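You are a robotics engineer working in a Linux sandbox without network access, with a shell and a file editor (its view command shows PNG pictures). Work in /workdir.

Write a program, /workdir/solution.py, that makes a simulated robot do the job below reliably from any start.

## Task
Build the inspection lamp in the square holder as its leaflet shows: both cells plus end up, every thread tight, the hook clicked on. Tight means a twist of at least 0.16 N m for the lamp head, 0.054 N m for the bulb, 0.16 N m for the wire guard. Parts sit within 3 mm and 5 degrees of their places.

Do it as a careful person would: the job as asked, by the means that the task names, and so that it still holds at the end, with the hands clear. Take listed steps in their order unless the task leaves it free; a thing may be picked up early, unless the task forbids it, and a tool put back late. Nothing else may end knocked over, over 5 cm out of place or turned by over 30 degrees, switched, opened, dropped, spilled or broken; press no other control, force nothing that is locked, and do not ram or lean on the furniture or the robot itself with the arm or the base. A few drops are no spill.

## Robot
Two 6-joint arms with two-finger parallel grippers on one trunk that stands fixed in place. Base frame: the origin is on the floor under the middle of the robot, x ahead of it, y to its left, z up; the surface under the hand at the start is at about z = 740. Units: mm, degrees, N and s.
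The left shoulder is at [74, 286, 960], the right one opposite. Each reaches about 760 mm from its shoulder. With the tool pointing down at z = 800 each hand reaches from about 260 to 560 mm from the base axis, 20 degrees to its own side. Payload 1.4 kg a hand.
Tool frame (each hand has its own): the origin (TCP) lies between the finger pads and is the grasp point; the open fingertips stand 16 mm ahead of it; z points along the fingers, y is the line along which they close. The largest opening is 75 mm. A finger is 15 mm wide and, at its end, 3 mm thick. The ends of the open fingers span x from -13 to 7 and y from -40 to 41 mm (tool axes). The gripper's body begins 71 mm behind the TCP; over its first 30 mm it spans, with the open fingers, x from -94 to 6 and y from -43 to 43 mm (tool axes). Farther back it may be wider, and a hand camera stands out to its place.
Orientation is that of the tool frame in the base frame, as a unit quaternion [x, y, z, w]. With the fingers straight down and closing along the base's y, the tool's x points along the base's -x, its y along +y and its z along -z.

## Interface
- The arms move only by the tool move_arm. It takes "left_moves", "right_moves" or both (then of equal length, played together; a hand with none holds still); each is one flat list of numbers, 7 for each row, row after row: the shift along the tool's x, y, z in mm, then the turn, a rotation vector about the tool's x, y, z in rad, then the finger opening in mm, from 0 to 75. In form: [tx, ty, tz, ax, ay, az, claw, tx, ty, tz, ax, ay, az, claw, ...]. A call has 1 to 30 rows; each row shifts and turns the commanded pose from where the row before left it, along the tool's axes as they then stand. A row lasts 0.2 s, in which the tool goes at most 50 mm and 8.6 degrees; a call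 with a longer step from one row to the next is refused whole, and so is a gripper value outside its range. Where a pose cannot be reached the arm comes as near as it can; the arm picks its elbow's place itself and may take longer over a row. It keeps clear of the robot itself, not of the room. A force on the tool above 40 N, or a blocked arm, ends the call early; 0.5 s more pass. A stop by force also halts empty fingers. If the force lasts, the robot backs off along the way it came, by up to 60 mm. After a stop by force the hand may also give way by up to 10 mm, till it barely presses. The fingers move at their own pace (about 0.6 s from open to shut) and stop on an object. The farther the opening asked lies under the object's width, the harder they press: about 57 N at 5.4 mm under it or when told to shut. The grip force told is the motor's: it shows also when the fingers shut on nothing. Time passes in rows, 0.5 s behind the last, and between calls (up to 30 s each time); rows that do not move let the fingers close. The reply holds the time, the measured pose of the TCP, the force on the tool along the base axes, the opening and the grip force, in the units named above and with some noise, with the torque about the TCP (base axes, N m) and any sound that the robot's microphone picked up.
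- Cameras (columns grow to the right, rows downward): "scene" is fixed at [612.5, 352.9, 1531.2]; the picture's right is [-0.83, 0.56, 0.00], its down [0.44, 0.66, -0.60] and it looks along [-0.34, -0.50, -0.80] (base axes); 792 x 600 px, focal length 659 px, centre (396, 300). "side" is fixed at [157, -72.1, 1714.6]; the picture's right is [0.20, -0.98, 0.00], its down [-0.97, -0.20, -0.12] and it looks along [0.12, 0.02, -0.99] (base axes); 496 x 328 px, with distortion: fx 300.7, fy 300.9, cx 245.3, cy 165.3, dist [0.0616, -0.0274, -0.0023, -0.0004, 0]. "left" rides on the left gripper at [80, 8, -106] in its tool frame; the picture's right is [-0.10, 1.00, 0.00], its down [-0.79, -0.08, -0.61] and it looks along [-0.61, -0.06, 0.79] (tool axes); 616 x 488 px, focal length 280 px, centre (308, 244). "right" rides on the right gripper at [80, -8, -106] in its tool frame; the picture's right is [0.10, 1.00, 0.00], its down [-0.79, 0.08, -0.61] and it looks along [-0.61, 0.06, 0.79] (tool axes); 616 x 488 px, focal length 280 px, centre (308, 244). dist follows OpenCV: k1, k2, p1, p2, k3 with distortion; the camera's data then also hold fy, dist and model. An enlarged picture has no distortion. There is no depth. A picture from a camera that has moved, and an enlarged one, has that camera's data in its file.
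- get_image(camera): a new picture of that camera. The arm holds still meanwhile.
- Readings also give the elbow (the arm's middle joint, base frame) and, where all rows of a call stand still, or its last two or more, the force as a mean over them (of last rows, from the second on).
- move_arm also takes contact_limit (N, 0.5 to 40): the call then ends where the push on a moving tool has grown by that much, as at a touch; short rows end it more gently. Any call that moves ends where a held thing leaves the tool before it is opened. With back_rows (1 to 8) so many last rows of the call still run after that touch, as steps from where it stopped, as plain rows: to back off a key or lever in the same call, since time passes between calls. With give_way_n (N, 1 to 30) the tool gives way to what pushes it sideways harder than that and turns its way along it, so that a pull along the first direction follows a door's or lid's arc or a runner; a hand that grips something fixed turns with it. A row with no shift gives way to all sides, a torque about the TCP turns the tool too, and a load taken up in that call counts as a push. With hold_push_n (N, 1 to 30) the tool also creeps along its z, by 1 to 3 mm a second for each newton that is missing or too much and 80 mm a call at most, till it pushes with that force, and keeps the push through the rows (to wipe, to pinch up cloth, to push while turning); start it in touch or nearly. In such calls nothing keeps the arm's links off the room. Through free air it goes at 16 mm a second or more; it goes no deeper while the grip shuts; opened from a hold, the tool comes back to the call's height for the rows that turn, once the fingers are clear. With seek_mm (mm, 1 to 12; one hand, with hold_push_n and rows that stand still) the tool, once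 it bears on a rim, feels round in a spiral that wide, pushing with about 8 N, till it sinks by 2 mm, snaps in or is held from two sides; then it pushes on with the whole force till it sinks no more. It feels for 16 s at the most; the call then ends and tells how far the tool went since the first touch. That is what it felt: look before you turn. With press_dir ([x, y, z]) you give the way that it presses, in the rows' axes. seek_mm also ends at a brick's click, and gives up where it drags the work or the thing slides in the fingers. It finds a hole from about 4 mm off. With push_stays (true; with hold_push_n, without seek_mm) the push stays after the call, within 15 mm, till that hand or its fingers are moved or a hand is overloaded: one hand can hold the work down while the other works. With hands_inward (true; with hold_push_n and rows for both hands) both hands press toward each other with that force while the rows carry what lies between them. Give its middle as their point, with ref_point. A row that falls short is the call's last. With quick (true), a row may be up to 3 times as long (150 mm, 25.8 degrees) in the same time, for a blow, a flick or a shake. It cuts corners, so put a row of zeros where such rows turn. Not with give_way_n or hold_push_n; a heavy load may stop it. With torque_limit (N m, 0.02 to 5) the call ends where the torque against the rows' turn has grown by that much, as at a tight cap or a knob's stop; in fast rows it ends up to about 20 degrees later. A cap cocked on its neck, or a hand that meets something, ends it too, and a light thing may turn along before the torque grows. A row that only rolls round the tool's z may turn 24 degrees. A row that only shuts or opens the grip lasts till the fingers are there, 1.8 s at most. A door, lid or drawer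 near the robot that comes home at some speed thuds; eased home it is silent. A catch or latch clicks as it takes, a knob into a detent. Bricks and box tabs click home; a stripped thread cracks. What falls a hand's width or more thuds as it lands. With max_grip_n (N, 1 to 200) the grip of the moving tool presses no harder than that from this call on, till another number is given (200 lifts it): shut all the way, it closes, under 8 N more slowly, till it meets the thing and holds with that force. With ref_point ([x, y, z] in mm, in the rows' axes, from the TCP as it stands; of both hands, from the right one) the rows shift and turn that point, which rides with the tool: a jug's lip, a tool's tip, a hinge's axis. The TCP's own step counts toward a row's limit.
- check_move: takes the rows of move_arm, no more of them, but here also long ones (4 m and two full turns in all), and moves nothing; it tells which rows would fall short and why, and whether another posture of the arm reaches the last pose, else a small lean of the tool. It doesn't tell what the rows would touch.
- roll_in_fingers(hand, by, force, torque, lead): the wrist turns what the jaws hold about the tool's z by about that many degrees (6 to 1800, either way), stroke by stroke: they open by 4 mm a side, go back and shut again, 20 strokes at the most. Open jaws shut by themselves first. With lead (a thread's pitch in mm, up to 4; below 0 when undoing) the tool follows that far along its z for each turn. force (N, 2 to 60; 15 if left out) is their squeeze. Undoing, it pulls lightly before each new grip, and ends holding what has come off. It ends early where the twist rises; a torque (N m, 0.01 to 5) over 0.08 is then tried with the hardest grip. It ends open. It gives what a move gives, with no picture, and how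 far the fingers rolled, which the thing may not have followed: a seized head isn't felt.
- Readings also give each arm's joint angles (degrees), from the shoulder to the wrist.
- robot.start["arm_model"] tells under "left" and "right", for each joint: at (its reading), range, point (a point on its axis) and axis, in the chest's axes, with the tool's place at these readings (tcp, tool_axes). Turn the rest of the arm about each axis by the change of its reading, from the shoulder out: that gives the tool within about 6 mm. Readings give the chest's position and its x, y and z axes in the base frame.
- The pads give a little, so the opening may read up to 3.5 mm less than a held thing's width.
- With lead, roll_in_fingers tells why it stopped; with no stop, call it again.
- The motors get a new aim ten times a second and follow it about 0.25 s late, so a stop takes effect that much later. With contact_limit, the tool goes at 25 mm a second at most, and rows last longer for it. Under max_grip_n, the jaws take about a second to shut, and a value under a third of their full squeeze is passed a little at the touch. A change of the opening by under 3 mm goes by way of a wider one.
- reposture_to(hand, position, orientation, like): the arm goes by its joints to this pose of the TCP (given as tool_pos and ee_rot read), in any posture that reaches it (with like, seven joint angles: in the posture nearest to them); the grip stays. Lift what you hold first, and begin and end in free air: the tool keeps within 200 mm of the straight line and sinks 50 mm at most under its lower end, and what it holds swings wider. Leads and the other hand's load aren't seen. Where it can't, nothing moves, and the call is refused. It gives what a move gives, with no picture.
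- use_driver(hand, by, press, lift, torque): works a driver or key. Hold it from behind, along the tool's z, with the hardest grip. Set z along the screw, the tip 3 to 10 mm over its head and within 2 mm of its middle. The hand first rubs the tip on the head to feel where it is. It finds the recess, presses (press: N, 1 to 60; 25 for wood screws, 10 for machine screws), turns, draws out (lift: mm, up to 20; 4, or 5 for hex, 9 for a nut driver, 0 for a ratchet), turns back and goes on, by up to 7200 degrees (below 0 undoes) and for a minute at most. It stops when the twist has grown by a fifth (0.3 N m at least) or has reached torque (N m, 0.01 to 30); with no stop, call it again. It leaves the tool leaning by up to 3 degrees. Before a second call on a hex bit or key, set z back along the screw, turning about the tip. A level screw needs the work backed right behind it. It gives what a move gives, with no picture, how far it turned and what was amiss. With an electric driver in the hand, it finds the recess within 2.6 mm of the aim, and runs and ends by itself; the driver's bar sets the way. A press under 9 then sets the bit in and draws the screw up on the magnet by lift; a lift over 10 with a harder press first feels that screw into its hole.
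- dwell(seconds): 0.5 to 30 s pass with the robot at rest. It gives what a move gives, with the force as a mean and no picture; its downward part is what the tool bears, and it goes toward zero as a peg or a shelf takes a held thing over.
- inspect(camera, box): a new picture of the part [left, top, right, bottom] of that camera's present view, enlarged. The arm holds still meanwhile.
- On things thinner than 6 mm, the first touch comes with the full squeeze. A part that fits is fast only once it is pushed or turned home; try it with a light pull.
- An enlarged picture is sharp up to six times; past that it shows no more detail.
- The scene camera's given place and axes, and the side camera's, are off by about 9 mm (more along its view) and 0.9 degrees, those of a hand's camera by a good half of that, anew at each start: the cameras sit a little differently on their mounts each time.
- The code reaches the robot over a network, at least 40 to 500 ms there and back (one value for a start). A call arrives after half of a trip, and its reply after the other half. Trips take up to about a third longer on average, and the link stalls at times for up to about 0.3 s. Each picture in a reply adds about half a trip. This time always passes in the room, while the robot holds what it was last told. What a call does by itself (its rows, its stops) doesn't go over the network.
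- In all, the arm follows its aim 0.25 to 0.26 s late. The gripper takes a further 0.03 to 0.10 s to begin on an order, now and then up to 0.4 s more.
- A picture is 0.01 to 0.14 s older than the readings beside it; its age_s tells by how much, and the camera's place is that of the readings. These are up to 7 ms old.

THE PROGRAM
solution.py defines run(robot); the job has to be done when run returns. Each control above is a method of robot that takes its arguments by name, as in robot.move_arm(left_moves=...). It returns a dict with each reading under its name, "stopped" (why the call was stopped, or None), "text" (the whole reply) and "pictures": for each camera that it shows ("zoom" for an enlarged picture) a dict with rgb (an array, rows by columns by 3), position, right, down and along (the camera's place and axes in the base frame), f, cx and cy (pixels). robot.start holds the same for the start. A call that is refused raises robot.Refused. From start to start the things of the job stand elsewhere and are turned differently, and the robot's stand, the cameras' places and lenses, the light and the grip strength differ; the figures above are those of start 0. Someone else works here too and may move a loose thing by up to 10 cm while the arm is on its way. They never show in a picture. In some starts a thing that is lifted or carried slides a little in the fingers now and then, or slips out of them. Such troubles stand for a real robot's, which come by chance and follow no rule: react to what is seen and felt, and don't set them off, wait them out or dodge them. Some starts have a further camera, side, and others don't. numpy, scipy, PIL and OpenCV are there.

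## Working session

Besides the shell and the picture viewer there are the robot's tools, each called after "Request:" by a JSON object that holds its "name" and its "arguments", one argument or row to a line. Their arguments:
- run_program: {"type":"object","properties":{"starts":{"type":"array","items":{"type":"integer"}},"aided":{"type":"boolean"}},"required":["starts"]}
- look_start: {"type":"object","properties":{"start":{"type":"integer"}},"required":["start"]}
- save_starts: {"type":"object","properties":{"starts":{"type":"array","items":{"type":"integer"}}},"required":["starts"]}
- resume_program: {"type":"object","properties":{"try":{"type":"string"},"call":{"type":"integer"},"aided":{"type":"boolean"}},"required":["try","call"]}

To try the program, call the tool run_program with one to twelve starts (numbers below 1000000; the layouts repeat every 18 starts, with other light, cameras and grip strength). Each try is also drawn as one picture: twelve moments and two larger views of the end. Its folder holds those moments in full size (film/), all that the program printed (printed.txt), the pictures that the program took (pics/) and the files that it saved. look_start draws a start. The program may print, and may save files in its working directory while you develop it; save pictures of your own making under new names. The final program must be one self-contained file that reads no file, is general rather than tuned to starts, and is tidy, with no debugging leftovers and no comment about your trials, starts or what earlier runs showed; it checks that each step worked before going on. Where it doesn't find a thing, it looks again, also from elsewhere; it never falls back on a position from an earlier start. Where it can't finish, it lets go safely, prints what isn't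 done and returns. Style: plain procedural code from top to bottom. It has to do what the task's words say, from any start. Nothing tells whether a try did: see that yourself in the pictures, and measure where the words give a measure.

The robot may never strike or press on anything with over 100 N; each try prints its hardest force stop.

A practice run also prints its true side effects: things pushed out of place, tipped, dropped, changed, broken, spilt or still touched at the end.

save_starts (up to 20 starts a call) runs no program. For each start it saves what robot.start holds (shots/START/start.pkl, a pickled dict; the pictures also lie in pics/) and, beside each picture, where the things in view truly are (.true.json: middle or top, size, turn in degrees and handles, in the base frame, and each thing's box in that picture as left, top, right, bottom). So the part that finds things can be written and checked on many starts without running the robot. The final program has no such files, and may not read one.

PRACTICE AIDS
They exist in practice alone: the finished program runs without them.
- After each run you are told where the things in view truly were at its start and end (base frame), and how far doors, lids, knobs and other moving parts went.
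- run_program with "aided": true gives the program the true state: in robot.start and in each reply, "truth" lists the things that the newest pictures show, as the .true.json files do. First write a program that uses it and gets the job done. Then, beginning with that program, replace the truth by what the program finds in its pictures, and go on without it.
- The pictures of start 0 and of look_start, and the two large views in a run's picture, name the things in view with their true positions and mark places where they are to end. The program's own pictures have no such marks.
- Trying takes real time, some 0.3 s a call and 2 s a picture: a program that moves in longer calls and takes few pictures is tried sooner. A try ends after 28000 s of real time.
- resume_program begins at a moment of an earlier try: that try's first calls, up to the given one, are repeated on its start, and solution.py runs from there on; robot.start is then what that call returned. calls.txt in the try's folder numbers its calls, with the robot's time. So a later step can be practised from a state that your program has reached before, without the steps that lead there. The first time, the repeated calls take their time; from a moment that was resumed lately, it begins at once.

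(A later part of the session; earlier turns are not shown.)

```bash
cd /workdir; ls; wc -l src/* dev/*.py; cat src/a_geo.py src/b_kin.py src/c_shapes.py
```

```text
dev
pics
runs
shots
solution.py
src
start0
    87 src/a_geo.py
    49 src/b_kin.py
   140 src/c_shapes.py
   127 src/d_filter.py
   165 src/e_vision.py
   161 src/g_plan.py
    82 src/h_move.py
   141 src/j_steps.py
    37 dev/base0.py
   952 dev/core.py
    66 dev/dbg.py
    15 dev/e1.py
    29 dev/e2.py
    21 dev/e3.py
    11 dev/e4.py
    51 dev/e5.py
    38 dev/e6.py
    23 dev/e7.py
    16 dev/e8.py
    31 dev/kin.py
   131 dev/kk.py
  1018 dev/lib.py
    10 dev/m.py
    10 dev/mont.py
    35 dev/p1.py
    13 dev/plot.py
    32 dev/pp.py
    23 dev/q2.py
    14 dev/q3.py
    22 dev/q4.py
    46 dev/q5.py
    80 dev/shapes0.py
    29 dev/shapes1.py
    17 dev/t1.py
    43 dev/t10.py
    45 dev/t11.py
    14 dev/t12.py
    32 dev/t2.py
    59 dev/t3.py
    21 dev/t4.py
    36 dev/t5.py
    17 dev/t6.py
    10 dev/tab.py
   152 dev/vis.py
  4151 total
"""Builds the inspection lamp in its square holder.

The hands lean outward to reach the lamp, so the threads are turned by strokes of the whole arm.
One Kalman filter holds the errors of the arms and cameras and the poses of the parts; it is fed
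by fitting the parts' outlines to enlarged pictures. Units are mm, rad and N.
"""
import cv2
import numpy as np
from scipy.sparse.csgraph import dijkstra
from scipy.spatial import ConvexHull
from scipy.spatial.transform import Rotation

DEG = np.pi / 180
HANDS = ('left', 'right')
TABLE = 740.0
UP = np.array([0.0, 0.0, 1.0])


class Trouble(Exception):
    """A step that did not work."""


# ---------------------------------------------------------------- frames

def unit(v):
    return v / np.linalg.norm(v, axis=-1, keepdims=True)


def frame(place=(0, 0, 0), axes=np.eye(3)):
    T = np.eye(4)
    T[:3, :3], T[:3, 3] = axes, place
    return T


def spin(angle):
    return Rotation.from_rotvec(UP * angle).as_matrix()


def carry(T, points):
    return np.asarray(points, float) @ T[:3, :3].T + T[:3, 3]


def inverse(T):
    return np.linalg.inv(T)


def motion(step):
    """The frame that a shift and a rotation vector lead to."""
    return frame(step[:3], Rotation.from_rotvec(step[3:]).as_matrix())


def step_of(T):
    return np.r_[T[:3, 3], Rotation.from_matrix(T[:3, :3]).as_rotvec()]


def skew(v):
    return np.cross(np.eye(3), v)


def adjoint(T):
    R = T[:3, :3]
    return np.block([[R, skew(T[:3, 3]) @ R], [np.zeros((3, 3)), R]])


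def leaning(heading, tilt):
    """Tool axes with the fingers leaning from straight down toward a heading."""
    return Rotation.from_euler('ZY', [heading, -tilt]).as_matrix() @ np.diag([-1.0, 1.0, -1.0])


def heading_of(T):
    return np.arctan2(-T[0, 1], T[1, 1])


def between(A, B, stride=25.0, turn=5 * DEG):
    """Poses on the straight way from A, which is left out, to B."""
    shift, swing = B[:3, 3] - A[:3, 3], step_of(inverse(A) @ B)[3:]
    n = int(max(1, np.ceil(np.linalg.norm(shift) / stride), np.ceil(np.linalg.norm(swing) / turn)))
    part = np.arange(1, n + 1)[:, None] / n
    poses = np.tile(A, (n, 1, 1))
    poses[:, :3, 3] += part * shift
    poses[:, :3, :3] = A[:3, :3] @ Rotation.from_rotvec(part * swing).as_matrix()
    return poses


def raised(T, height):
    return frame(UP * height) @ T


# ---------------------------------------------------------------- arm kinematics

JOINTS = [0, 1, 3, 4, 5, 6]
ARM = {}


def learn_arms(start):
    chest = frame(start['chest position'], np.array(start['chest axes']).T)
    for hand in HANDS:
        model = start['arm_model'][hand]
        points = carry(chest, np.array(model['point'])[JOINTS])
        axes = unit(np.array(model['axis'])[JOINTS] @ chest[:3, :3].T)
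        screws = np.zeros((6, 4, 4))
        screws[:, :3, :3], screws[:, :3, 3] = [skew(a) for a in axes], np.cross(points, axes)
        tool = frame(model['tcp'], Rotation.from_matrix(np.array(model['tool_axes']).T).as_matrix())
        ARM[hand] = dict(points=points, axes=axes, screws=screws, tool=chest @ tool,
                         zero=np.array(model['at'])[JOINTS] * DEG, range=np.array(model['range'])[JOINTS] * DEG)


def chain(hand, q):
    """The tool's pose, and a point on each joint's axis and that axis, for one posture or many."""
    arm = ARM[hand]
    T, points, axes = np.broadcast_to(np.eye(4), q.shape[:-1] + (4, 4)), [], []
    for j, K in enumerate(arm['screws']):
        points.append(T[..., :3, :3] @ arm['points'][j] + T[..., :3, 3])
        axes.append(T[..., :3, :3] @ arm['axes'][j])
        angle = (q[..., j] - arm['zero'][j])[..., None, None]
        T = T @ (np.eye(4) + np.sin(angle) * K + (1 - np.cos(angle)) * (K @ K))
    return T @ arm['tool'], np.stack(points, -2), np.stack(axes, -2)


def postures(hand, poses):
    """Elbow-up joint angles for these tool poses, and whether each was found."""
    arm = ARM[hand]
    q = np.tile(np.array([0, 25, 95, 40, 90, 0]) * DEG, poses.shape[:-2] + (1,))
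    out = poses[..., :3, 3] - arm['points'][0]
    q[..., 0] = np.arctan2(out[..., 1], out[..., 0]) * np.sign(arm['axes'][0][2])
    for _ in range(12):
        T, points, axes = chain(hand, q)
        swing = np.cross(T[..., :3, :3], poses[..., :3, :3], axis=-2).sum(-1) / 2
        miss = np.concatenate([(poses - T)[..., :3, 3] / 200, swing], -1)
        if np.abs(miss).max() < 1e-6:
            break
        J = np.concatenate([np.cross(axes, T[..., None, :3, 3] - points) / 200, axes], -1)
        step = np.linalg.solve(J @ J.swapaxes(-1, -2) + 1e-4 * np.eye(6), J @ miss[..., None])[..., 0]
        q = q + step / np.maximum(1, np.abs(step).max(-1, keepdims=True) / .5)
    return q, np.abs(miss).max(-1) < 1e-3


# ---------------------------------------------------------------- shapes

def turned(section, rings=(), rough=0.04, clear=False):
    """A solid of revolution. Its (radius, height) section runs anticlockwise; rough is its doubt."""
    section, filled = np.array(section, float), np.zeros((1300, 400), np.uint8)
    if not clear:
        cv2.fillPoly(filled, [np.round(section * 10 + (0, 30)).astype(np.int32)], 1)
    return dict(section=section, rings=rings, rough=rough, filled=cv2.erode(filled, np.ones((5, 5), np.uint8)))


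def hull(corners, lines=(), rough=0.15):
    return dict(planes=np.unique(ConvexHull(corners).equations.round(4), axis=0), lines=lines, rough=rough)


def block(x, y, low, high):
    c = np.array([(i, j, k) for i in (-x, x) for j in (-y, y) for k in (low, high)])
    return hull(c, [(c[i], c[i | bit]) for i in range(8) for bit in (1, 2, 4) if not i & bit])


def wire(path, radius, rough=0.3):
    return dict(path=np.array(path, float), radius=radius, rough=rough)


def arc(x, z, across, tall, first, last, n=9):
    return [(x + across * np.cos(a), z + tall * np.sin(a)) for a in np.linspace(first, last, n) * DEG]


def holder_walls():
    section = [(19.6, 4.7), (25.4, 4.7), (25.4, 28.7), (23.5, 28.7), (19.6, 23.0)]
    walls = []
    for k, half in enumerate((25.4, 19.6, 25.4, 19.6)):
        a, b = (np.array([(x, y, z) for x, z in section]) @ spin(90 * DEG * k).T for y in (-half, half))
        walls.append(hull(np.r_[a, b], list(zip(a, b)) + ([] if k % 2 else [a[1:3], b[1:3]])))
    return walls


def fingers(opening):
    """Both fingers and the gripper's body, in the tool's frame."""
    rim = np.array(FINGER_RIM)
    plate = np.array([(7, 0, 16), (-8.5, 0, 16), (7, 2.5, 16), (-8.5, 2.5, 16), (7, 7.5, -11), (-28, 7.5, -11)])
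    root = np.array([(7, 0, -8), (-27, 0, -8), (7, 7, -8), (7, 2, -62), (7, 27, -62), (-80, 2, -62), (-80, 27, -62)])
    solids = [hull([(x, y, z) for x in (-90, 7) for y in (-45, 45) for z in (-60, -92)]),
              hull([(x, y, z) for x in (-72, -16) for y in (-28, 28) for z in (-92, -200)])]
    for side in (-1, 1):
        line, tip, base = ((points + (0, opening / 2, 0)) * (1, side, 1) for points in (rim, plate, root))
        solids += [hull(tip), hull(base), wire(line, 0, 0.1)]
    return solids


FINGER_RIM = [(7, 20.6, -42), (7, 15.6, -30), (7, 7.7, -11.3), (7, 6.3, -4), (7, 4.5, 6), (6.5, 2.84, 16.9),
              (6.5, 0, 15.8), (-3.6, 0, 16), (-9.3, 0, 10.5), (-21.8, .25, -4.5), (-36, 1.4, -20)]

SHAPE = dict(
    holder=[block(31.6, 49.7, 0, 4.7)] + holder_walls(),
    stand=[block(21.9, 28.0, 0, 20.6), wire([(x, y, 20.6) for x, y in arc(0, 0, 7.4, 7.4, 0, 360, 13)], 0)],
    handle=[block(18.85, 18.85, 1.5, 26.8),
            turned([(13.5, 26.8), (18.4, 26.8), (18.4, 99.2), (13.5, 99.2)], rough=0.3),
            turned([(13.53, 99.2), (16.19, 99.2), (16.19, 108.6), (13.53, 108.6)])],
    cell=[turned([(0, 0), (12, 0), (13.05, 1.05), (13.05, 47.8), (12, 48.85), (0, 48.85)],
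                 [(13.05, 34), (10.43, 48.85)])],
    head=[turned([(0, 0), (25.7, 0), (25.7, 21.7), (0, 21.7)], rough=0.4),
          turned([(19.62, 21.7), (22.56, 21.7), (22.56, 28.6), (19.62, 28.6)]),
          turned([(7.11, 21.7), (9.53, 21.7), (9.53, 35.63), (7.11, 35.63)])],
    reflector=[turned([(10.24, 0), (16.04, 0), (16.04, 15.96), (15.09, 15.96), (10.24, 1)])],
    bulb=[turned([(0, 0), (3.8, 0), (6.78, 3.4), (6.78, 14.7), (7.8, 17.6), (10.8, 22.4), (12.47, 25.7)]
                 + arc(0, 40.2, 12.47, 10.3, 0, 90))],
    globe=[turned([(0, 0), (18.94, 0)] + arc(0, 51, 18.94, 18, 0, 90, 10), clear=True)],
    guard=[turned([(22.8, 0), (26.8, 0), (26.8, 18), (22.8, 18)], rough=0.3),
           turned([(0, 76.2), (10.84, 76.2), (10.84, 79.7), (3.92, 79.7), (3.92, 85.8), (2.9, 86.8), (0, 86.8)]),
           wire([(x, y, 44.9) for x, y in arc(0, 0, 25.8, 25.8, 0, 360, 13)], 1.24, 0.5)]
    + [wire(np.array([(24.84, 0, 18), (24.84, 0, 59.85), (19, 0, 71.9), (10.9, 0, 76.4)]) @ spin(60 * DEG * k).T, 1.24)
       for k in range(6)],
    hook=[turned([(0, 0), (11, 0), (11.81, .8), (11.81, 16.6), (11, 17.36), (0, 17.36)]),
          wire([(0, 0, 17.4), (0, 0, 24.6)] + [(x, 0, z) for x, z in arc(0, 40.8, 11.96, 11.96, -50, 190)], 2.06)])


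def dotted(a, b, spacing):
    a, b = np.asarray(a, float), np.asarray(b, float)
    n = max(1, round(np.linalg.norm(b - a) / spacing))
    return a + np.outer((np.arange(n) + .5) / n, b - a), np.tile(unit(b - a), (n, 1))


def edges_of(solid, eye, spacing):
    """The lines that a solid shows to an eye, each as points and tangents."""
    if 'lines' in solid:
        return [dotted(a, b, spacing) for a, b in solid['lines']]
    if 'path' in solid:
        sides = (-solid['radius'], solid['radius']) if solid['radius'] else (0,)
        pieces = [(a, b, unit(np.cross(b - a, eye - a))) for a, b in zip(solid['path'], solid['path'][1:])]
        return [dotted(a + s * out, b + s * out, spacing) for a, b, out in pieces for s in sides]
    section, after = solid['section'], np.roll(solid['section'], -1, 0)
    distance, bearing = np.hypot(eye[0], eye[1]), np.arctan2(eye[1], eye[0])
    normals = unit(after - section)[:, ::-1] * (1, -1)
    lines, circles = [], [(r, z, None) for r, z in solid['rings']]
    for i, ((r, z), (next_r, next_z), (out, up)) in enumerate(zip(section, after, normals)):
        grazing = (r - up / out * (eye[2] - z)) / distance if out > 1e-6 else 1
        for a in (np.arccos(grazing) * np.array([1, -1]) + bearing if abs(grazing) < 1 else ()):
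            u = np.array([np.cos(a), np.sin(a)])
            lines.append(dotted([*u * r, z], [*u * next_r, next_z], spacing))
        if r > 1e-6:
            circles.append((r, z, None if normals[i] @ normals[i - 1] < .5 else normals[[i - 1, i]]))
    for r, z, faces in circles:
        n = max(6, int(np.pi * r / spacing))
        for a in (np.arange(2 * n).reshape(2, n) + .5) * np.pi / n - np.pi / 2:
            if faces is not None:
                front = [out * (distance * np.cos(a) - r) + up * (eye[2] - z) > 0 for out, up in faces]
                a = a[front[0] != front[1]]
            c, s = np.cos(a + bearing), np.sin(a + bearing)
            lines.append((np.c_[r * c, r * s, 0 * c + z], np.c_[-s, c, 0 * c]))
    return lines


def hides(solid, points, eye):
    """Which points a solid hides from the eye."""
    if 'planes' in solid:
        a, b = (p @ solid['planes'][:, :3].T + solid['planes'][:, 3] + .25 for p in (points, eye))
        crossing = a / (a - b + 1e-9)
        return np.where(a > b, crossing, 0).max(1, initial=0) < np.where(a < b, crossing, 1).min(1, initial=1)
    (_, low), (radius, high) = solid['section'].min(0), solid['section'].max(0)
    ray, reach = unit(eye - points), np.hypot(radius, (high - low) / 2)
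    nearest = ((UP * (low + high) / 2 - points) * ray).sum(1)
    steps = np.maximum(nearest[:, None] + np.arange(-reach, reach, .7), 0)
    x, y, z = np.moveaxis(points[:, None] + ray[:, None] * steps[..., None], -1, 0)
    row, column = np.clip(z * 10 + 30.5, 0, 1299), np.minimum(np.hypot(x, y) * 10 + .5, 399)
    return solid['filled'][row.astype(int), column.astype(int)].any(1)


def outline(shape, T, spacing, others=()):
    """The edge points that a camera sees of a shape at T: place, tangent, line number and doubt."""
    eye = inverse(T)[:3, 3]
    lines = [(*line, solid['rough']) for solid in shape for line in edges_of(solid, eye, spacing)]
    dots = np.vstack([np.c_[p, t, np.tile((k, rough), (len(p), 1))] for k, (p, t, rough) in enumerate(lines)])
    for solids, U in [(shape, T), *others]:
        back = inverse(U)
        for solid in solids:
            if 'path' not in solid:
                dots = dots[~hides(solid, carry(back @ T, dots[:, :3]), back[:3, 3])]
    return dots
```

```bash
cd /workdir; cat src/d_filter.py src/e_vision.py
```

```text
# ---------------------------------------------------------------- what is where: a Kalman filter

BODY = {}
STATE = {}
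SLOP = np.array([.12, .12, .12, .2, .25, .15]) * DEG


def add_body(name, parent, pose, doubt, kind=None):
    """Enter a body anew, with its pose in its parent's frame and the doubt along its own axes."""
    slot = BODY[name]['slot'] if name in BODY else len(STATE['cov']) + np.arange(len(doubt))
    STATE['cov'] = cov = np.pad(STATE['cov'], (0, max(0, slot[-1] + 1 - len(STATE['cov']))))
    cov[slot], cov[:, slot] = 0, 0
    cov[slot, slot] = np.square(doubt)
    BODY[name] = dict(parent=parent, pose=pose, slot=slot, kind=kind or name.split()[0])


def doubts(across, up, tilt, yaw):
    return np.array([across, across, up, tilt * DEG, tilt * DEG, yaw * DEG])


def loosen(name, doubt):
    slot = BODY[name]['slot']
    STATE['cov'][slot, slot] += np.square(doubt)


def true_joints(hand):
    return ARM[hand]['q'] + BODY[hand]['pose'].reshape(2, 6).sum(0)


def pose_of(name):
    if name is None:
        return np.eye(4)
    if name in HANDS:
        return chain(name, true_joints(name))[0]
    return pose_of(BODY[name]['parent']) @ BODY[name]['pose']


def place_of(name):
    return pose_of(name)[:3, 3]


def sway(name):
    """How a body moves in the room with each number of the filter's state."""
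    if name is None:
        return np.zeros((6, len(STATE['cov'])))
    J = sway(BODY[name]['parent'])
    if name in HANDS:
        _, points, axes = chain(name, true_joints(name))
        J[:, BODY[name]['slot']] += np.tile(np.c_[np.cross(points, axes), axes].T, 2)
    else:
        J[:, BODY[name]['slot']] += adjoint(pose_of(name))
    return J


def relation(base, name):
    """A body's pose in another's frame, its derivative by the state, and its covariance."""
    T = pose_of(name)
    H = adjoint(inverse(T)) @ (sway(name) - sway(base))
    return inverse(pose_of(base)) @ T, H, H @ STATE['cov'] @ H.T


def absorb(base, name, found, weight, pull=np.zeros(6)):
    """Take in a measured pose of a body in another's frame."""
    cov, total = STATE['cov'], np.zeros(len(STATE['cov']))
    for _ in range(3):
        T, H, C = relation(base, name)
        gain = cov @ H.T @ inverse(np.eye(6) + weight @ C)
        change = gain @ (weight @ (step_of(inverse(T) @ found) + H @ total) + pull) - total
        total += change
        for key, body in BODY.items():
            part = change[body['slot']]
            body['pose'] = body['pose'] + part if key in HANDS else body['pose'] @ motion(part)
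    cov = cov - gain @ weight @ H @ cov
    STATE['cov'] = (cov + cov.T) / 2


def hand_over(name, parent, doubt):
    """A body now rides on another one."""
    T, H, _ = relation(parent, name)
    through = np.eye(len(STATE['cov']))
    through[BODY[name]['slot']] = H
    STATE['cov'] = through @ STATE['cov'] @ through.T
    BODY[name].update(parent=parent, pose=T)
    loosen(name, doubt)


def note_readings(reply):
    """Keep the arms' readings. The play of the joints is known the less the farther they went."""
    for hand in HANDS:
        arm = ARM[hand]
        T = frame(reply[hand + '_tool_pos'], Rotation.from_quat(reply[hand + '_ee_rot']).as_matrix())
        q = postures(hand, T)[0]
        went = np.abs(q - arm.get('q', q)) / DEG
        keep, slot = np.exp(-went / 1.5 - went.max() / 15 - .03), BODY[hand]['slot']
        STATE['cov'][slot[6:]] *= keep[:, None]
        STATE['cov'][:, slot[6:]] *= keep
        BODY[hand]['pose'][6:] *= keep
        loosen(hand, np.r_[np.full(6, .01 * DEG * np.sqrt(went.max())), SLOP * np.sqrt(1 - keep ** 2)])
        arm.update(q=q, read=T, opening=reply[hand + '_gripper_width'], force=np.array(reply[hand + '_contact_force']))


def camera_pose(picture):
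    axes = np.c_[picture['right'], picture['down'], picture['along']]
    return frame(picture['position'], Rotation.from_matrix(axes).as_matrix())


def begin(robot):
    start = robot.start
    learn_arms(start)
    BODY.clear()
    STATE.update(robot=robot, cov=np.zeros((0, 0)), lens={})
    add_body('table', None, frame(UP * TABLE), doubts(0, 2, .05, 0))
    for hand in HANDS:
        add_body(hand, None, np.zeros(12), np.r_[np.full(6, 2 * DEG), SLOP])
        add_body('fingers ' + hand, hand, np.eye(4), doubts(.1, .1, .1, .1))
    note_readings(start)
    for camera in (*HANDS, 'scene'):
        picture = start['pictures'][camera]
        STATE['lens'][camera] = view_of(camera, picture)
        if camera in HANDS:
            ARM[camera].update(aim=ARM[camera]['read'], told=75)
            mount = inverse(ARM[camera]['read']) @ camera_pose(picture)
            add_body('camera ' + camera, camera, mount, doubts(3.2, 7, .35, .35))
        else:
            add_body('camera ' + camera, None, camera_pose(picture), doubts(6, 12, .65, .65))


# ---------------------------------------------------------------- fitting outlines to pictures

def view_of(camera, picture):
    rgb = picture['rgb']
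    return dict(camera='camera ' + camera, rgb=rgb, f=picture['f'], size=np.array(rgb.shape[1::-1]), maps={},
                centre=np.array([picture['cx'], picture['cy']]) - .5,
                tone=cv2.GaussianBlur(np.sqrt(rgb.astype(np.float32) + 8), (0, 0), .7))


def project(view, points):
    return points[..., :2] / np.maximum(points[..., 2:], 5) * view['f'] + view['centre']


def sample(image, uv):
    uv = uv.astype(np.float32)
    return cv2.remap(image, uv[..., 0], uv[..., 1], cv2.INTER_LINEAR, borderMode=cv2.BORDER_REPLICATE)


def in_picture(view, T, dots):
    """Where outline points fall, the normals there, and which of them the picture holds."""
    points = carry(T, dots[:, :3])
    uv = project(view, points)
    tangent = unit(project(view, points + dots[:, 3:6] @ T[:3, :3].T * .1) - uv + 1e-9)
    return uv, tangent[:, ::-1] * (1, -1), ((uv > 3) & (uv < view['size'] - 4)).all(1) & (points[:, 2] > 20)


def leverage(view, T, points, normals):
    """How far points go along these normals in the picture, for each small motion of their body."""
    seen = carry(T, points)
    g = np.c_[normals, -(normals * seen[:, :2]).sum(1) / seen[:, 2]] * view['f'] / seen[:, 2:] @ T[:3, :3]
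    return np.c_[g, np.cross(points, g)]


def edge_maps(view, shrink):
    """How much each pixel of the shrunk picture stands out as an edge, in eight directions."""
    if shrink not in view['maps']:
        tone = cv2.resize(view['tone'], None, fx=1 / shrink, fy=1 / shrink, interpolation=cv2.INTER_AREA)
        gx, gy = (cv2.Sobel(tone, cv2.CV_32F, i, 1 - i) / 4 for i in (1, 0))
        xx, xy, yy = ((a * b).sum(2) for a, b in ((gx, gx), (gx, gy), (gy, gy)))
        maps = []
        for a in np.arange(8) * np.pi / 8:
            c, s = float(np.cos(a)), float(np.sin(a))
            across = np.abs(c * c * xx + 2 * c * s * xy + s * s * yy)
            edge = np.tanh(np.sqrt(across) / 1.5) * (across / (xx + yy + 1e-3)) ** 2
            maps.append(cv2.GaussianBlur(edge, (0, 0), .9) - .7 * cv2.GaussianBlur(edge, (0, 0), 4))
        view['maps'][shrink] = np.array(maps)
    return view['maps'][shrink]


def direction_bins(normals):
    return np.round(np.arctan2(normals[..., 1], normals[..., 0]) * 8 / np.pi).astype(int) % 8


def guesses(view, T, C, dots, shrink, count=3):
    """The likeliest poses within the doubt C, by sliding the outline over the picture."""
    middle = dots[:, :3].mean(0)
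    G = leverage(view, T, np.array([middle, middle]), np.eye(2))
    spread = G @ C @ G.T + np.eye(2) * shrink ** 2
    gain = C @ G.T @ inverse(spread)
    reach = int(min(3.5 * np.sqrt(spread.diagonal().max()) / shrink, 90))
    shifts = np.stack(np.meshgrid(*[np.arange(-reach, reach + 1) * shrink] * 2), -1)
    unlikely = (shifts @ inverse(spread) * shifts).sum(-1)
    maps = np.pad(edge_maps(view, shrink), ((0, 0), (2 * reach,) * 2, (2 * reach,) * 2))
    values, vectors = np.linalg.eigh(C - gain @ G @ C)
    root = vectors * np.sqrt(np.abs(values))
    J = leverage(view, T, dots[:, :3], in_picture(view, T, dots)[1]) @ root / shrink
    tries = int(min(np.prod(1 + 2 * np.linalg.svd(J, compute_uv=False) / np.sqrt(len(J))), 80))
    found = []
    for z in np.r_[np.zeros((1, 6)), np.random.default_rng(0).normal(0, 1.2, (tries, 6))]:
        uv, normals, _ = in_picture(view, T @ motion(root @ z), dots)
        corner = np.round((uv + .5) / shrink - .5).astype(int) + reach
        near = ((corner >= 0) & (corner < np.array(maps.shape[:0:-1]) - 2 * reach)).all(1)
        score = -.004 * (unlikely + z @ z)
        for k, (u, v) in zip(direction_bins(normals[near]), corner[near]):
            score += maps[k, v:v + 2 * reach + 1, u:u + 2 * reach + 1] / len(dots)
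        best = np.unravel_index(score.argmax(), score.shape)
        found.append((score[best], root @ z + gain @ shifts[best]))
    return [T @ motion(step) for _, step in sorted(found, key=lambda f: -f[0])[:count]]


def nearest_edges(view, uv, normals, width):
    """The offset of the best edge across each outline point, and how clear that edge is."""
    reach = int(2 * width + 2)
    offsets = np.arange(-reach - 1, reach + 2)
    across = uv[:, None] + normals[:, None] * offsets[:, None]
    line = sum(sample(view['tone'], across + k * normals[:, None, ::-1] * (1, -1)) for k in (-1.5, 0, 1.5)) / 3
    slope = np.linalg.norm(line[:, 2:] - line[:, :-2], axis=2)
    before, here, after = slope[:, :-2], slope[:, 1:-1], slope[:, 2:]
    merit = ((here >= before) & (here > after)) * np.tanh(here / 1.5) * np.exp(-.5 * (offsets[2:-2] / width) ** 2)
    best = np.arange(len(uv)), merit.argmax(1)
    a, b, c = before[best], here[best], after[best]
    offset = offsets[2:-2][best[1]] + np.clip(.5 * (a - c) / np.minimum(a - 2 * b + c, -1e-6), -.5, .5)
    return offset, np.clip((b - .2) / .5, 0, 1) * (merit[best] > 0)


def refine(view, prior, C, T, dots, widths):
    """Draw an outline onto the edges near it. Gives the pose, the evidence for it and the share that fits."""
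    line, per_mm = dots[:, 6].astype(int), view['f'] / np.linalg.norm(carry(T, dots[:, :3].mean(0)))
    lines = (line == np.unique(line)[:, None]).astype(float)
    bias = np.hypot(dots[:, 7] * per_mm, .2)
    scatter = np.hypot(.5, .5 * bias)
    for width in widths:
        uv, normals, shown = in_picture(view, T, dots)
        offset, clear = nearest_edges(view, uv, normals, width)
        J, off, step = leverage(view, T, dots[:, :3], normals), step_of(inverse(prior) @ T), np.zeros(6)
        for _ in range(3):
            miss = (offset - J @ step) / np.hypot(.5 * width, bias)
            w = clear * shown / (1 + miss ** 2) ** 2 / (scatter ** 2 + (width - 1) ** 2)
            A = np.c_[J, offset]
            sums = lines @ (A * w[:, None])
            both = A.T @ (A * w[:, None]) - sums.T @ (sums / (lines @ w + (lines / bias ** 2).max(1))[:, None])
            weight, pull = both[:6, :6], both[:6, 6]
            step = np.linalg.solve(np.eye(6) + C @ weight, C @ pull - off)
        T = T @ motion(step)
    fits = clear * shown * np.exp(-.5 * ((offset - J @ step) / np.hypot(.8, bias)) ** 2)
    odd = (off + step) @ np.linalg.solve(C + np.diag(doubts(.1, .1, .1, .1) ** 2), off + step)
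    return dict(pose=T, weight=weight, pull=pull - weight @ step, odd=odd, shown=shown.sum(),
                share=fits.sum() / max(shown.sum(), 20))


def fit(view, shape, T, C, others=()):
    """The best fit of a shape that is expected at T in the camera's frame, or None if it is not in view."""
    per_mm = view['f'] / np.linalg.norm(T[:3, 3])
    dots = outline(shape, T, 3 / per_mm, others)
    uv, _, shown = in_picture(view, T, dots)
    if shown.sum() < 20:
        return None
    shrink = int(np.clip(np.ptp(uv[shown], axis=0).mean() / 80, 1, 4))
    dots = dots[shown][::1 + shown.sum() // 250]
    fits = [refine(view, T, C, guess, dots, (1 + shrink, 1 + shrink / 2, 1.5, 1))
            for guess in guesses(view, T, C, dots, shrink)]
    best = max(fits, key=lambda f: f['share'] - .004 * f['odd'])['pose']
    dots = outline(shape, best, 3 / per_mm, others)
    return refine(view, T, C, best, dots, (1.5, 1, 1)) if len(dots) >= 20 else None


def shape_of(name):
    body = BODY[name]
    return fingers(ARM[body['parent']]['opening']) if body['kind'] == 'fingers' else SHAPE[body['kind']]


def in_the_way(camera, name):
    """The shapes that may hide a body from a camera, with their poses in its frame."""
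    eye = inverse(pose_of(camera))
    sight, others = carry(eye, place_of(name) + 30 * UP), []
    for other, body in BODY.items():
        if other != name and (body['kind'] in SHAPE or body['kind'] == 'fingers'):
            T = eye @ pose_of(other)
            reach = 220 if body['kind'] == 'fingers' else 140
            if np.linalg.norm(np.cross(T[:3, 3], unit(sight))) < reach and T[2, 3] < sight[2] + reach:
                others.append((shape_of(other), T))
    return others


def measure(view, name, enough=.35):
    """Fit a body in a picture and, if it fits, tell the filter. Gives the share of its outline that fits."""
    T, _, C = relation(view['camera'], name)
    found = fit(view, shape_of(name), T, C, in_the_way(view['camera'], name))
    if found is None or found['odd'] > 40:
        return 0
    if found['share'] >= enough:
        absorb(view['camera'], name, found['pose'], found['weight'], found['pull'])
    return found['share']
```

```bash
cd /workdir; cat src/g_plan.py src/h_move.py
```

```text
# ---------------------------------------------------------------- planning

# Radius and height of the upright cylinder that holds each thing.
SIZE = dict(holder=(58, 29), stand=(35, 21), handle=(25, 109), cell=(13, 50), head=(26, 36), reflector=(16, 16),
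            bulb=(13, 51), globe=(19, 69), guard=(28, 87), hook=(14, 55))
# How high over its foot the fingertips take a part, its width there, and the squeeze.
GRIP = dict(handle=(70, 36.8, 25), cell=(35, 26.1, 20), head=(4, 51.4, 25), reflector=(6, 32.1, 10),
            bulb=(25, 24.9, 10), globe=(28, 37.9, 10), guard=(2.5, 55, 20), hook=(3, 23.6, 40))
TIP, PAD = np.array([7.0, 0.0, 16.0]), np.array([-1.0, 0.0, 7.0])
SHELF = (152, 890)


def kind_of(name):
    return BODY[name]['kind']


def opening_for(name):
    return min(75, GRIP[kind_of(name)][1] + 24)


def grip_pose(name, foot, heading, tilt):
    """The tool's pose for holding an upright part whose foot is at this place."""
    axes = leaning(heading, tilt)
    return frame(foot + UP * (GRIP[kind_of(name)][0] + axes[2] @ (PAD - TIP)) - axes @ PAD, axes)


def backed(T, distance):
    return T @ frame(-distance * UP)


def held_by(hand):
    return next((name for name, body in BODY.items() if body['parent'] == hand and body['kind'] in SIZE), None)


def hand_balls(opening, load=None):
    """Balls that cover the hand and its load, in the tool's frame: x, y, z and radius."""
    finger = [(4, 1.5, 13, 3), (-6, 1.5, 13, 3), (1, 3, -6, 6), (-18, 3, -6, 6), (-3, 7, -30, 10), (-33, 7, -30, 10),
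              (-7, 14, -58, 14), (-40, 14, -58, 14), (-75, 14, -62, 14)]
    balls = [(x, side * (y + opening / 2), z, r) for x, y, z, r in finger for side in (-1, 1)]
    balls += [(x, y, -78, 18) for x in (-10, -42, -74) for y in (-27, 0, 27)]
    balls += [(-44, 0, -120, 32), (-44, 0, -178, 62), (15, 0, -122, 14), (45, 0, -122, 14), (88, 0, -121, 27)]
    if load:
        radius, height = SIZE[kind_of(load)]
        ring = [(x, y, z) for x, y in arc(0, 0, radius - 3, radius - 3, 0, 315, 8) for z in (3, height / 2)]
        balls += [(*point, 4) for point in carry(BODY[load]['pose'], ring)]
    return np.array(balls)


def obstacles(skip=()):
    """The things that stand about, as x, y, radius and top."""
    rows = [(*place_of(name)[:2], SIZE[body['kind']][0], place_of(name)[2] + SIZE[body['kind']][1])
            for name, body in BODY.items() if body['kind'] in SIZE and body['parent'] not in HANDS and name not in skip]
    return np.array(rows + [(0, 0, 100, 2000)])


def gap(out, above):
    return np.where((out > 0) & (above > 0), np.hypot(out, above), np.maximum(out, above))


def room(hand, poses, balls, things):
    """For each pose, the least distance to the things and the robot's shelf, and the joints' least reserve."""
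    q, found = postures(hand, poses)
    joints, read = chain(hand, q)[1], q - BODY[hand]['pose'][:6]
    reserve = np.minimum(read - ARM[hand]['range'][:, 0], ARM[hand]['range'][:, 1] - read).min(-1) / DEG
    reserve = np.where(found, np.minimum(reserve, read[..., 2] / DEG - 15), -99)
    forearm = np.stack([joints[..., 3, :], .3 * joints[..., 2, :] + .7 * joints[..., 3, :]], -1)
    free, radii = np.inf, np.r_[balls[:, 3], 48, 42]
    for T, cylinders in ((poses, things), (chain(hand, read)[0], things[-1:])):
        x, y, z = np.moveaxis(np.concatenate([T[..., :3, :3] @ balls[:, :3].T + T[..., :3, 3:], forearm], -1), -2, 0)
        out = np.hypot(x[..., None] - cylinders[:, 0], y[..., None] - cylinders[:, 1]) - cylinders[:, 2]
        gaps = np.minimum(gap(out, z[..., None] - cylinders[:, 3]).min(-1), gap(x - SHELF[0], z - SHELF[1]))
        free = np.minimum(free, (gaps - radii).min(-1))
    return free, reserve


def outward(hand, place):
    out = place - ARM[hand]['points'][0]
    return np.arctan2(out[1], out[0])


def ease(hand, poses, balls, things):
    """A mark for each row of poses: under 0 where it cannot be done, 1 where there is room to spare."""
    free, reserve = room(hand, np.array(poses), balls, things)
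    return np.minimum(np.minimum((free - 3) / 20, (reserve - 2) / 8), 1).min(-1)


def route(hand, goal, opening, skip=()):
    """Poses along a short way to the goal that keeps clear of everything."""
    start = aimed(hand)
    balls, things = hand_balls(opening, held_by(hand)), obstacles(skip)
    stops = [start, goal] + [raised(T, up) for T in (start, goal) for up in (30, 70, 120, 180)]
    stops += [raised(backed(T, back), up) for T in (start, goal) for back, up in ((50, 0), (100, 0), (100, 60))]
    facing = heading_of(goal)
    for bearing in np.arange(-30, 80, 20) * DEG * np.sign(-ARM[hand]['points'][0, 1]):
        for out, height in ((290, 960), (380, 900), (380, 1020), (460, 930), (460, 1010)):
            place = ARM[hand]['points'][0] * (1, 1, 0) + spin(bearing) @ (out, 0, height)
            stops.append(frame(place, spin(bearing - facing) @ goal[:3, :3]))
    free, reserve = room(hand, np.array(stops), balls, things)
    least_free, least_reserve = min(8, free[:2].min() - 2), min(2, reserve[:2].min() - 1)
    cost = np.array([[np.linalg.norm((A - B)[:3] * (60, 60, 60, 1)) + 10 for A in stops] for B in stops])
    cost[:, (free < least_free) | (reserve < least_reserve)] = np.inf
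    legs = {}
    while reserve[1] > 0:
        length, before = dijkstra(cost, indices=0, return_predecessors=True)
        if np.isinf(length[1]):
            break
        way = [1]
        while way[0]:
            way.insert(0, before[way[0]])
        untried = [leg for leg in zip(way, way[1:]) if leg not in legs]
        if not untried:
            return np.concatenate([legs[leg] for leg in zip(way, way[1:])])
        for i, j in untried:
            legs[i, j] = between(stops[i], stops[j], 20)
            leg_free, leg_reserve = room(hand, legs[i, j], balls, things)
            blocked = leg_free.min() < least_free or leg_reserve.min() < least_reserve
            cost[i, j] += np.inf if blocked else 4 * np.maximum(0, 35 - leg_free).sum()
    raise Trouble(f'no clear way for the {hand} hand')


SWINGS = np.arange(-90, 91, 10) * DEG


def ease_at(hand, name, foot, tilt, skip, rise):
    """The mark of each heading for taking or leaving a part at this place."""
    holds = [grip_pose(name, foot, heading, tilt) for heading in outward(hand, foot) + SWINGS]
    ways = [[T, backed(T, 30), backed(T, 60), raised(T, rise)] for T in holds]
    return ease(hand, ways, hand_balls(opening_for(name)), obstacles([name, *skip]))


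def swing_range(marks, middle):
    """The first and last of the headings that can be swung through from one of them."""
    blocked = np.flatnonzero(np.r_[True, (marks < .3) | (np.abs(SWINGS) > 61 * DEG), True]) - 1
    return min(blocked[blocked <= middle].max() + 1, middle), max(blocked[blocked >= middle].min() - 1, middle)


def plan_transfer(name, foot, rise, skip, yaw=None, screwed=False):
    """The hand, tilt and headings that best take a part from where it is to this place."""
    source, options = pose_of(name), []
    turn = np.arctan2(source[1, 0], source[0, 0])
    for hand in HANDS:
        picks, puts = outward(hand, source[:3, 3]) + SWINGS, outward(hand, foot) + SWINGS
        for tilt in np.arange(35 if name == 'guard' else 10, 46, 5) * DEG:
            take = ease_at(hand, name, source[:3, 3], tilt, [BODY[name]['parent']], 25)
            give = ease_at(hand, name, foot, tilt, skip, rise)
            if name == 'hook':
                take = np.minimum(take, 2 * np.abs(np.cos(picks - turn)) - .6)
            mark = np.minimum.outer(take, give)
            if yaw is not None:
                amiss = (turn + puts - picks[:, None] - yaw + 45 * DEG) % (90 * DEG) - 45 * DEG
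                mark = np.where(np.abs(amiss) <= 5.01 * DEG, mark, -1)
            merit = mark + .1 * (take[:, None] + give) - .1 * SWINGS[:, None] ** 2 - .2 * SWINGS ** 2
            i, j = np.unravel_index(np.where(mark > 0, merit, -9).argmax(), mark.shape)
            first, last = swing_range(ease_at(hand, name, foot, tilt, skip, 12), j) if screwed else (0, 12)
            if mark[i, j] > 0 and last - first >= 4:
                bonus = .06 * (last - first) - abs(tilt / DEG - 25) / 200 + .12 * (hand == STATE.get('busy'))
                options.append((merit[i, j] + bonus, dict(hand=hand, tilt=tilt, pick=picks[i], put=puts[j],
                                                          swing=(puts[last], puts[first]))))
    return max(options, key=lambda option: option[0])[1] if options else None


# ---------------------------------------------------------------- moving and looking

FRICTION = np.array([.17, .4, -.35, .37, .25, .2]) * DEG


def play(hand, poses, opening=None, shake=0, **options):
    """Run the tool through these true poses. Shaking the joints keeps their friction from holding them back."""
    arm = ARM[hand]
    openings = np.broadcast_to(arm['told'] if opening is None else opening, len(poses))
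    q = postures(hand, np.array(poses))[0] - BODY[hand]['pose'].reshape(2, 6).sum(0)
    aims = chain(hand, q + np.outer(shake * (-1) ** np.arange(len(q)), FRICTION))[0]
    for first in range(0, len(aims), 30):
        rows = []
        for aim, arm['told'] in zip(aims[first:first + 30], openings[first:]):
            rows += [*step_of(inverse(arm['aim']) @ aim).round(6).tolist(), float(arm['told'])]
            arm['aim'] = aim
        reply = STATE['robot'].move_arm(**{hand + '_moves': rows}, **options)
        note_readings(reply)
        if reply['stopped'] or 'out of reach' in reply['text']:
            arm['aim'] = arm['read']
            raise Trouble(f"the {hand} arm stopped: {reply['stopped'] or 'out of reach'}")
    return reply


def aimed(hand):
    """The true pose that the hand was last sent to."""
    return chain(hand, postures(hand, ARM[hand]['aim'])[0] + BODY[hand]['pose'].reshape(2, 6).sum(0))[0]


def glide(hand, goal, opening=None, stride=8, **options):
    return play(hand, between(aimed(hand), goal, stride), opening, **options)


def settle(hand, goal):
    """Go the last bit to a goal in free air, and learn how far the arm rests from its aim."""
    arm, way = ARM[hand], list(between(aimed(hand), goal, 5, 2 * DEG))
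    way += [goal] * max(6, 12 - len(way))
    play(hand, way, shake=np.minimum(np.arange(len(way))[::-1] * .22, 2.4))
    arm['aim'] = arm['aim'] @ motion(.7 * step_of(inverse(arm['aim']) @ arm['read']))


def travel(hand, goal, opening=None, skip=()):
    width = GRIP[kind_of(held_by(hand))][1] if held_by(hand) else max(opening or 0, ARM[hand]['opening'])
    play(hand, [*route(hand, goal, width, skip), goal], opening)


def grip(hand, opening, force=200):
    return play(hand, [aimed(hand)], opening, max_grip_n=force)


def snap(camera, points=None, margin=0):
    """A picture of a camera's whole view, or enlarged to these points; None if they lie outside it."""
    robot, lens = STATE['robot'], STATE['lens'][camera]
    if points is None:
        return view_of(camera, robot.get_image(camera=camera)['pictures'][camera])
    seen = carry(inverse(pose_of('camera ' + camera)), points)
    uv = project(lens, seen)
    pad = margin * lens['f'] / max(seen[:, 2].mean(), 50)
    low, high = np.maximum(uv.min(0) - pad, 0), np.minimum(uv.max(0) + pad, lens['size'])
    if (high - low < 8).any():
        return None
    half = lens['size'] / 2 * np.clip(((high - low) / lens['size']).max(), 1 / 6, 1)
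    middle = np.clip((low + high) / 2, half, lens['size'] - half)
    box = np.r_[middle - half, middle + half].round().astype(int).tolist()
    return view_of(camera, robot.inspect(camera=camera, box=box)['pictures']['zoom'])


def bounds(name, low=0, high=999):
    """Points round a body, or round its stretch between two heights."""
    radius, height = SIZE[kind_of(name)]
    return carry(pose_of(name), [(x, y, z) for x, y in arc(0, 0, radius, radius, 0, 315, 8)
                                 for z in (max(low, 0), min(high, height))])


def look(camera, names, points=None):
    """Measure these bodies in one enlarged picture. Gives the share of each outline that fits."""
    points = np.vstack([bounds(name) for name in names]) if points is None else points
    doubt = max(np.sqrt(relation('camera ' + camera, name)[2][:2, :2].trace()) for name in names)
    view = snap(camera, points, 3 + 2 * doubt)
    return [measure(view, name) if view else 0 for name in names]
```

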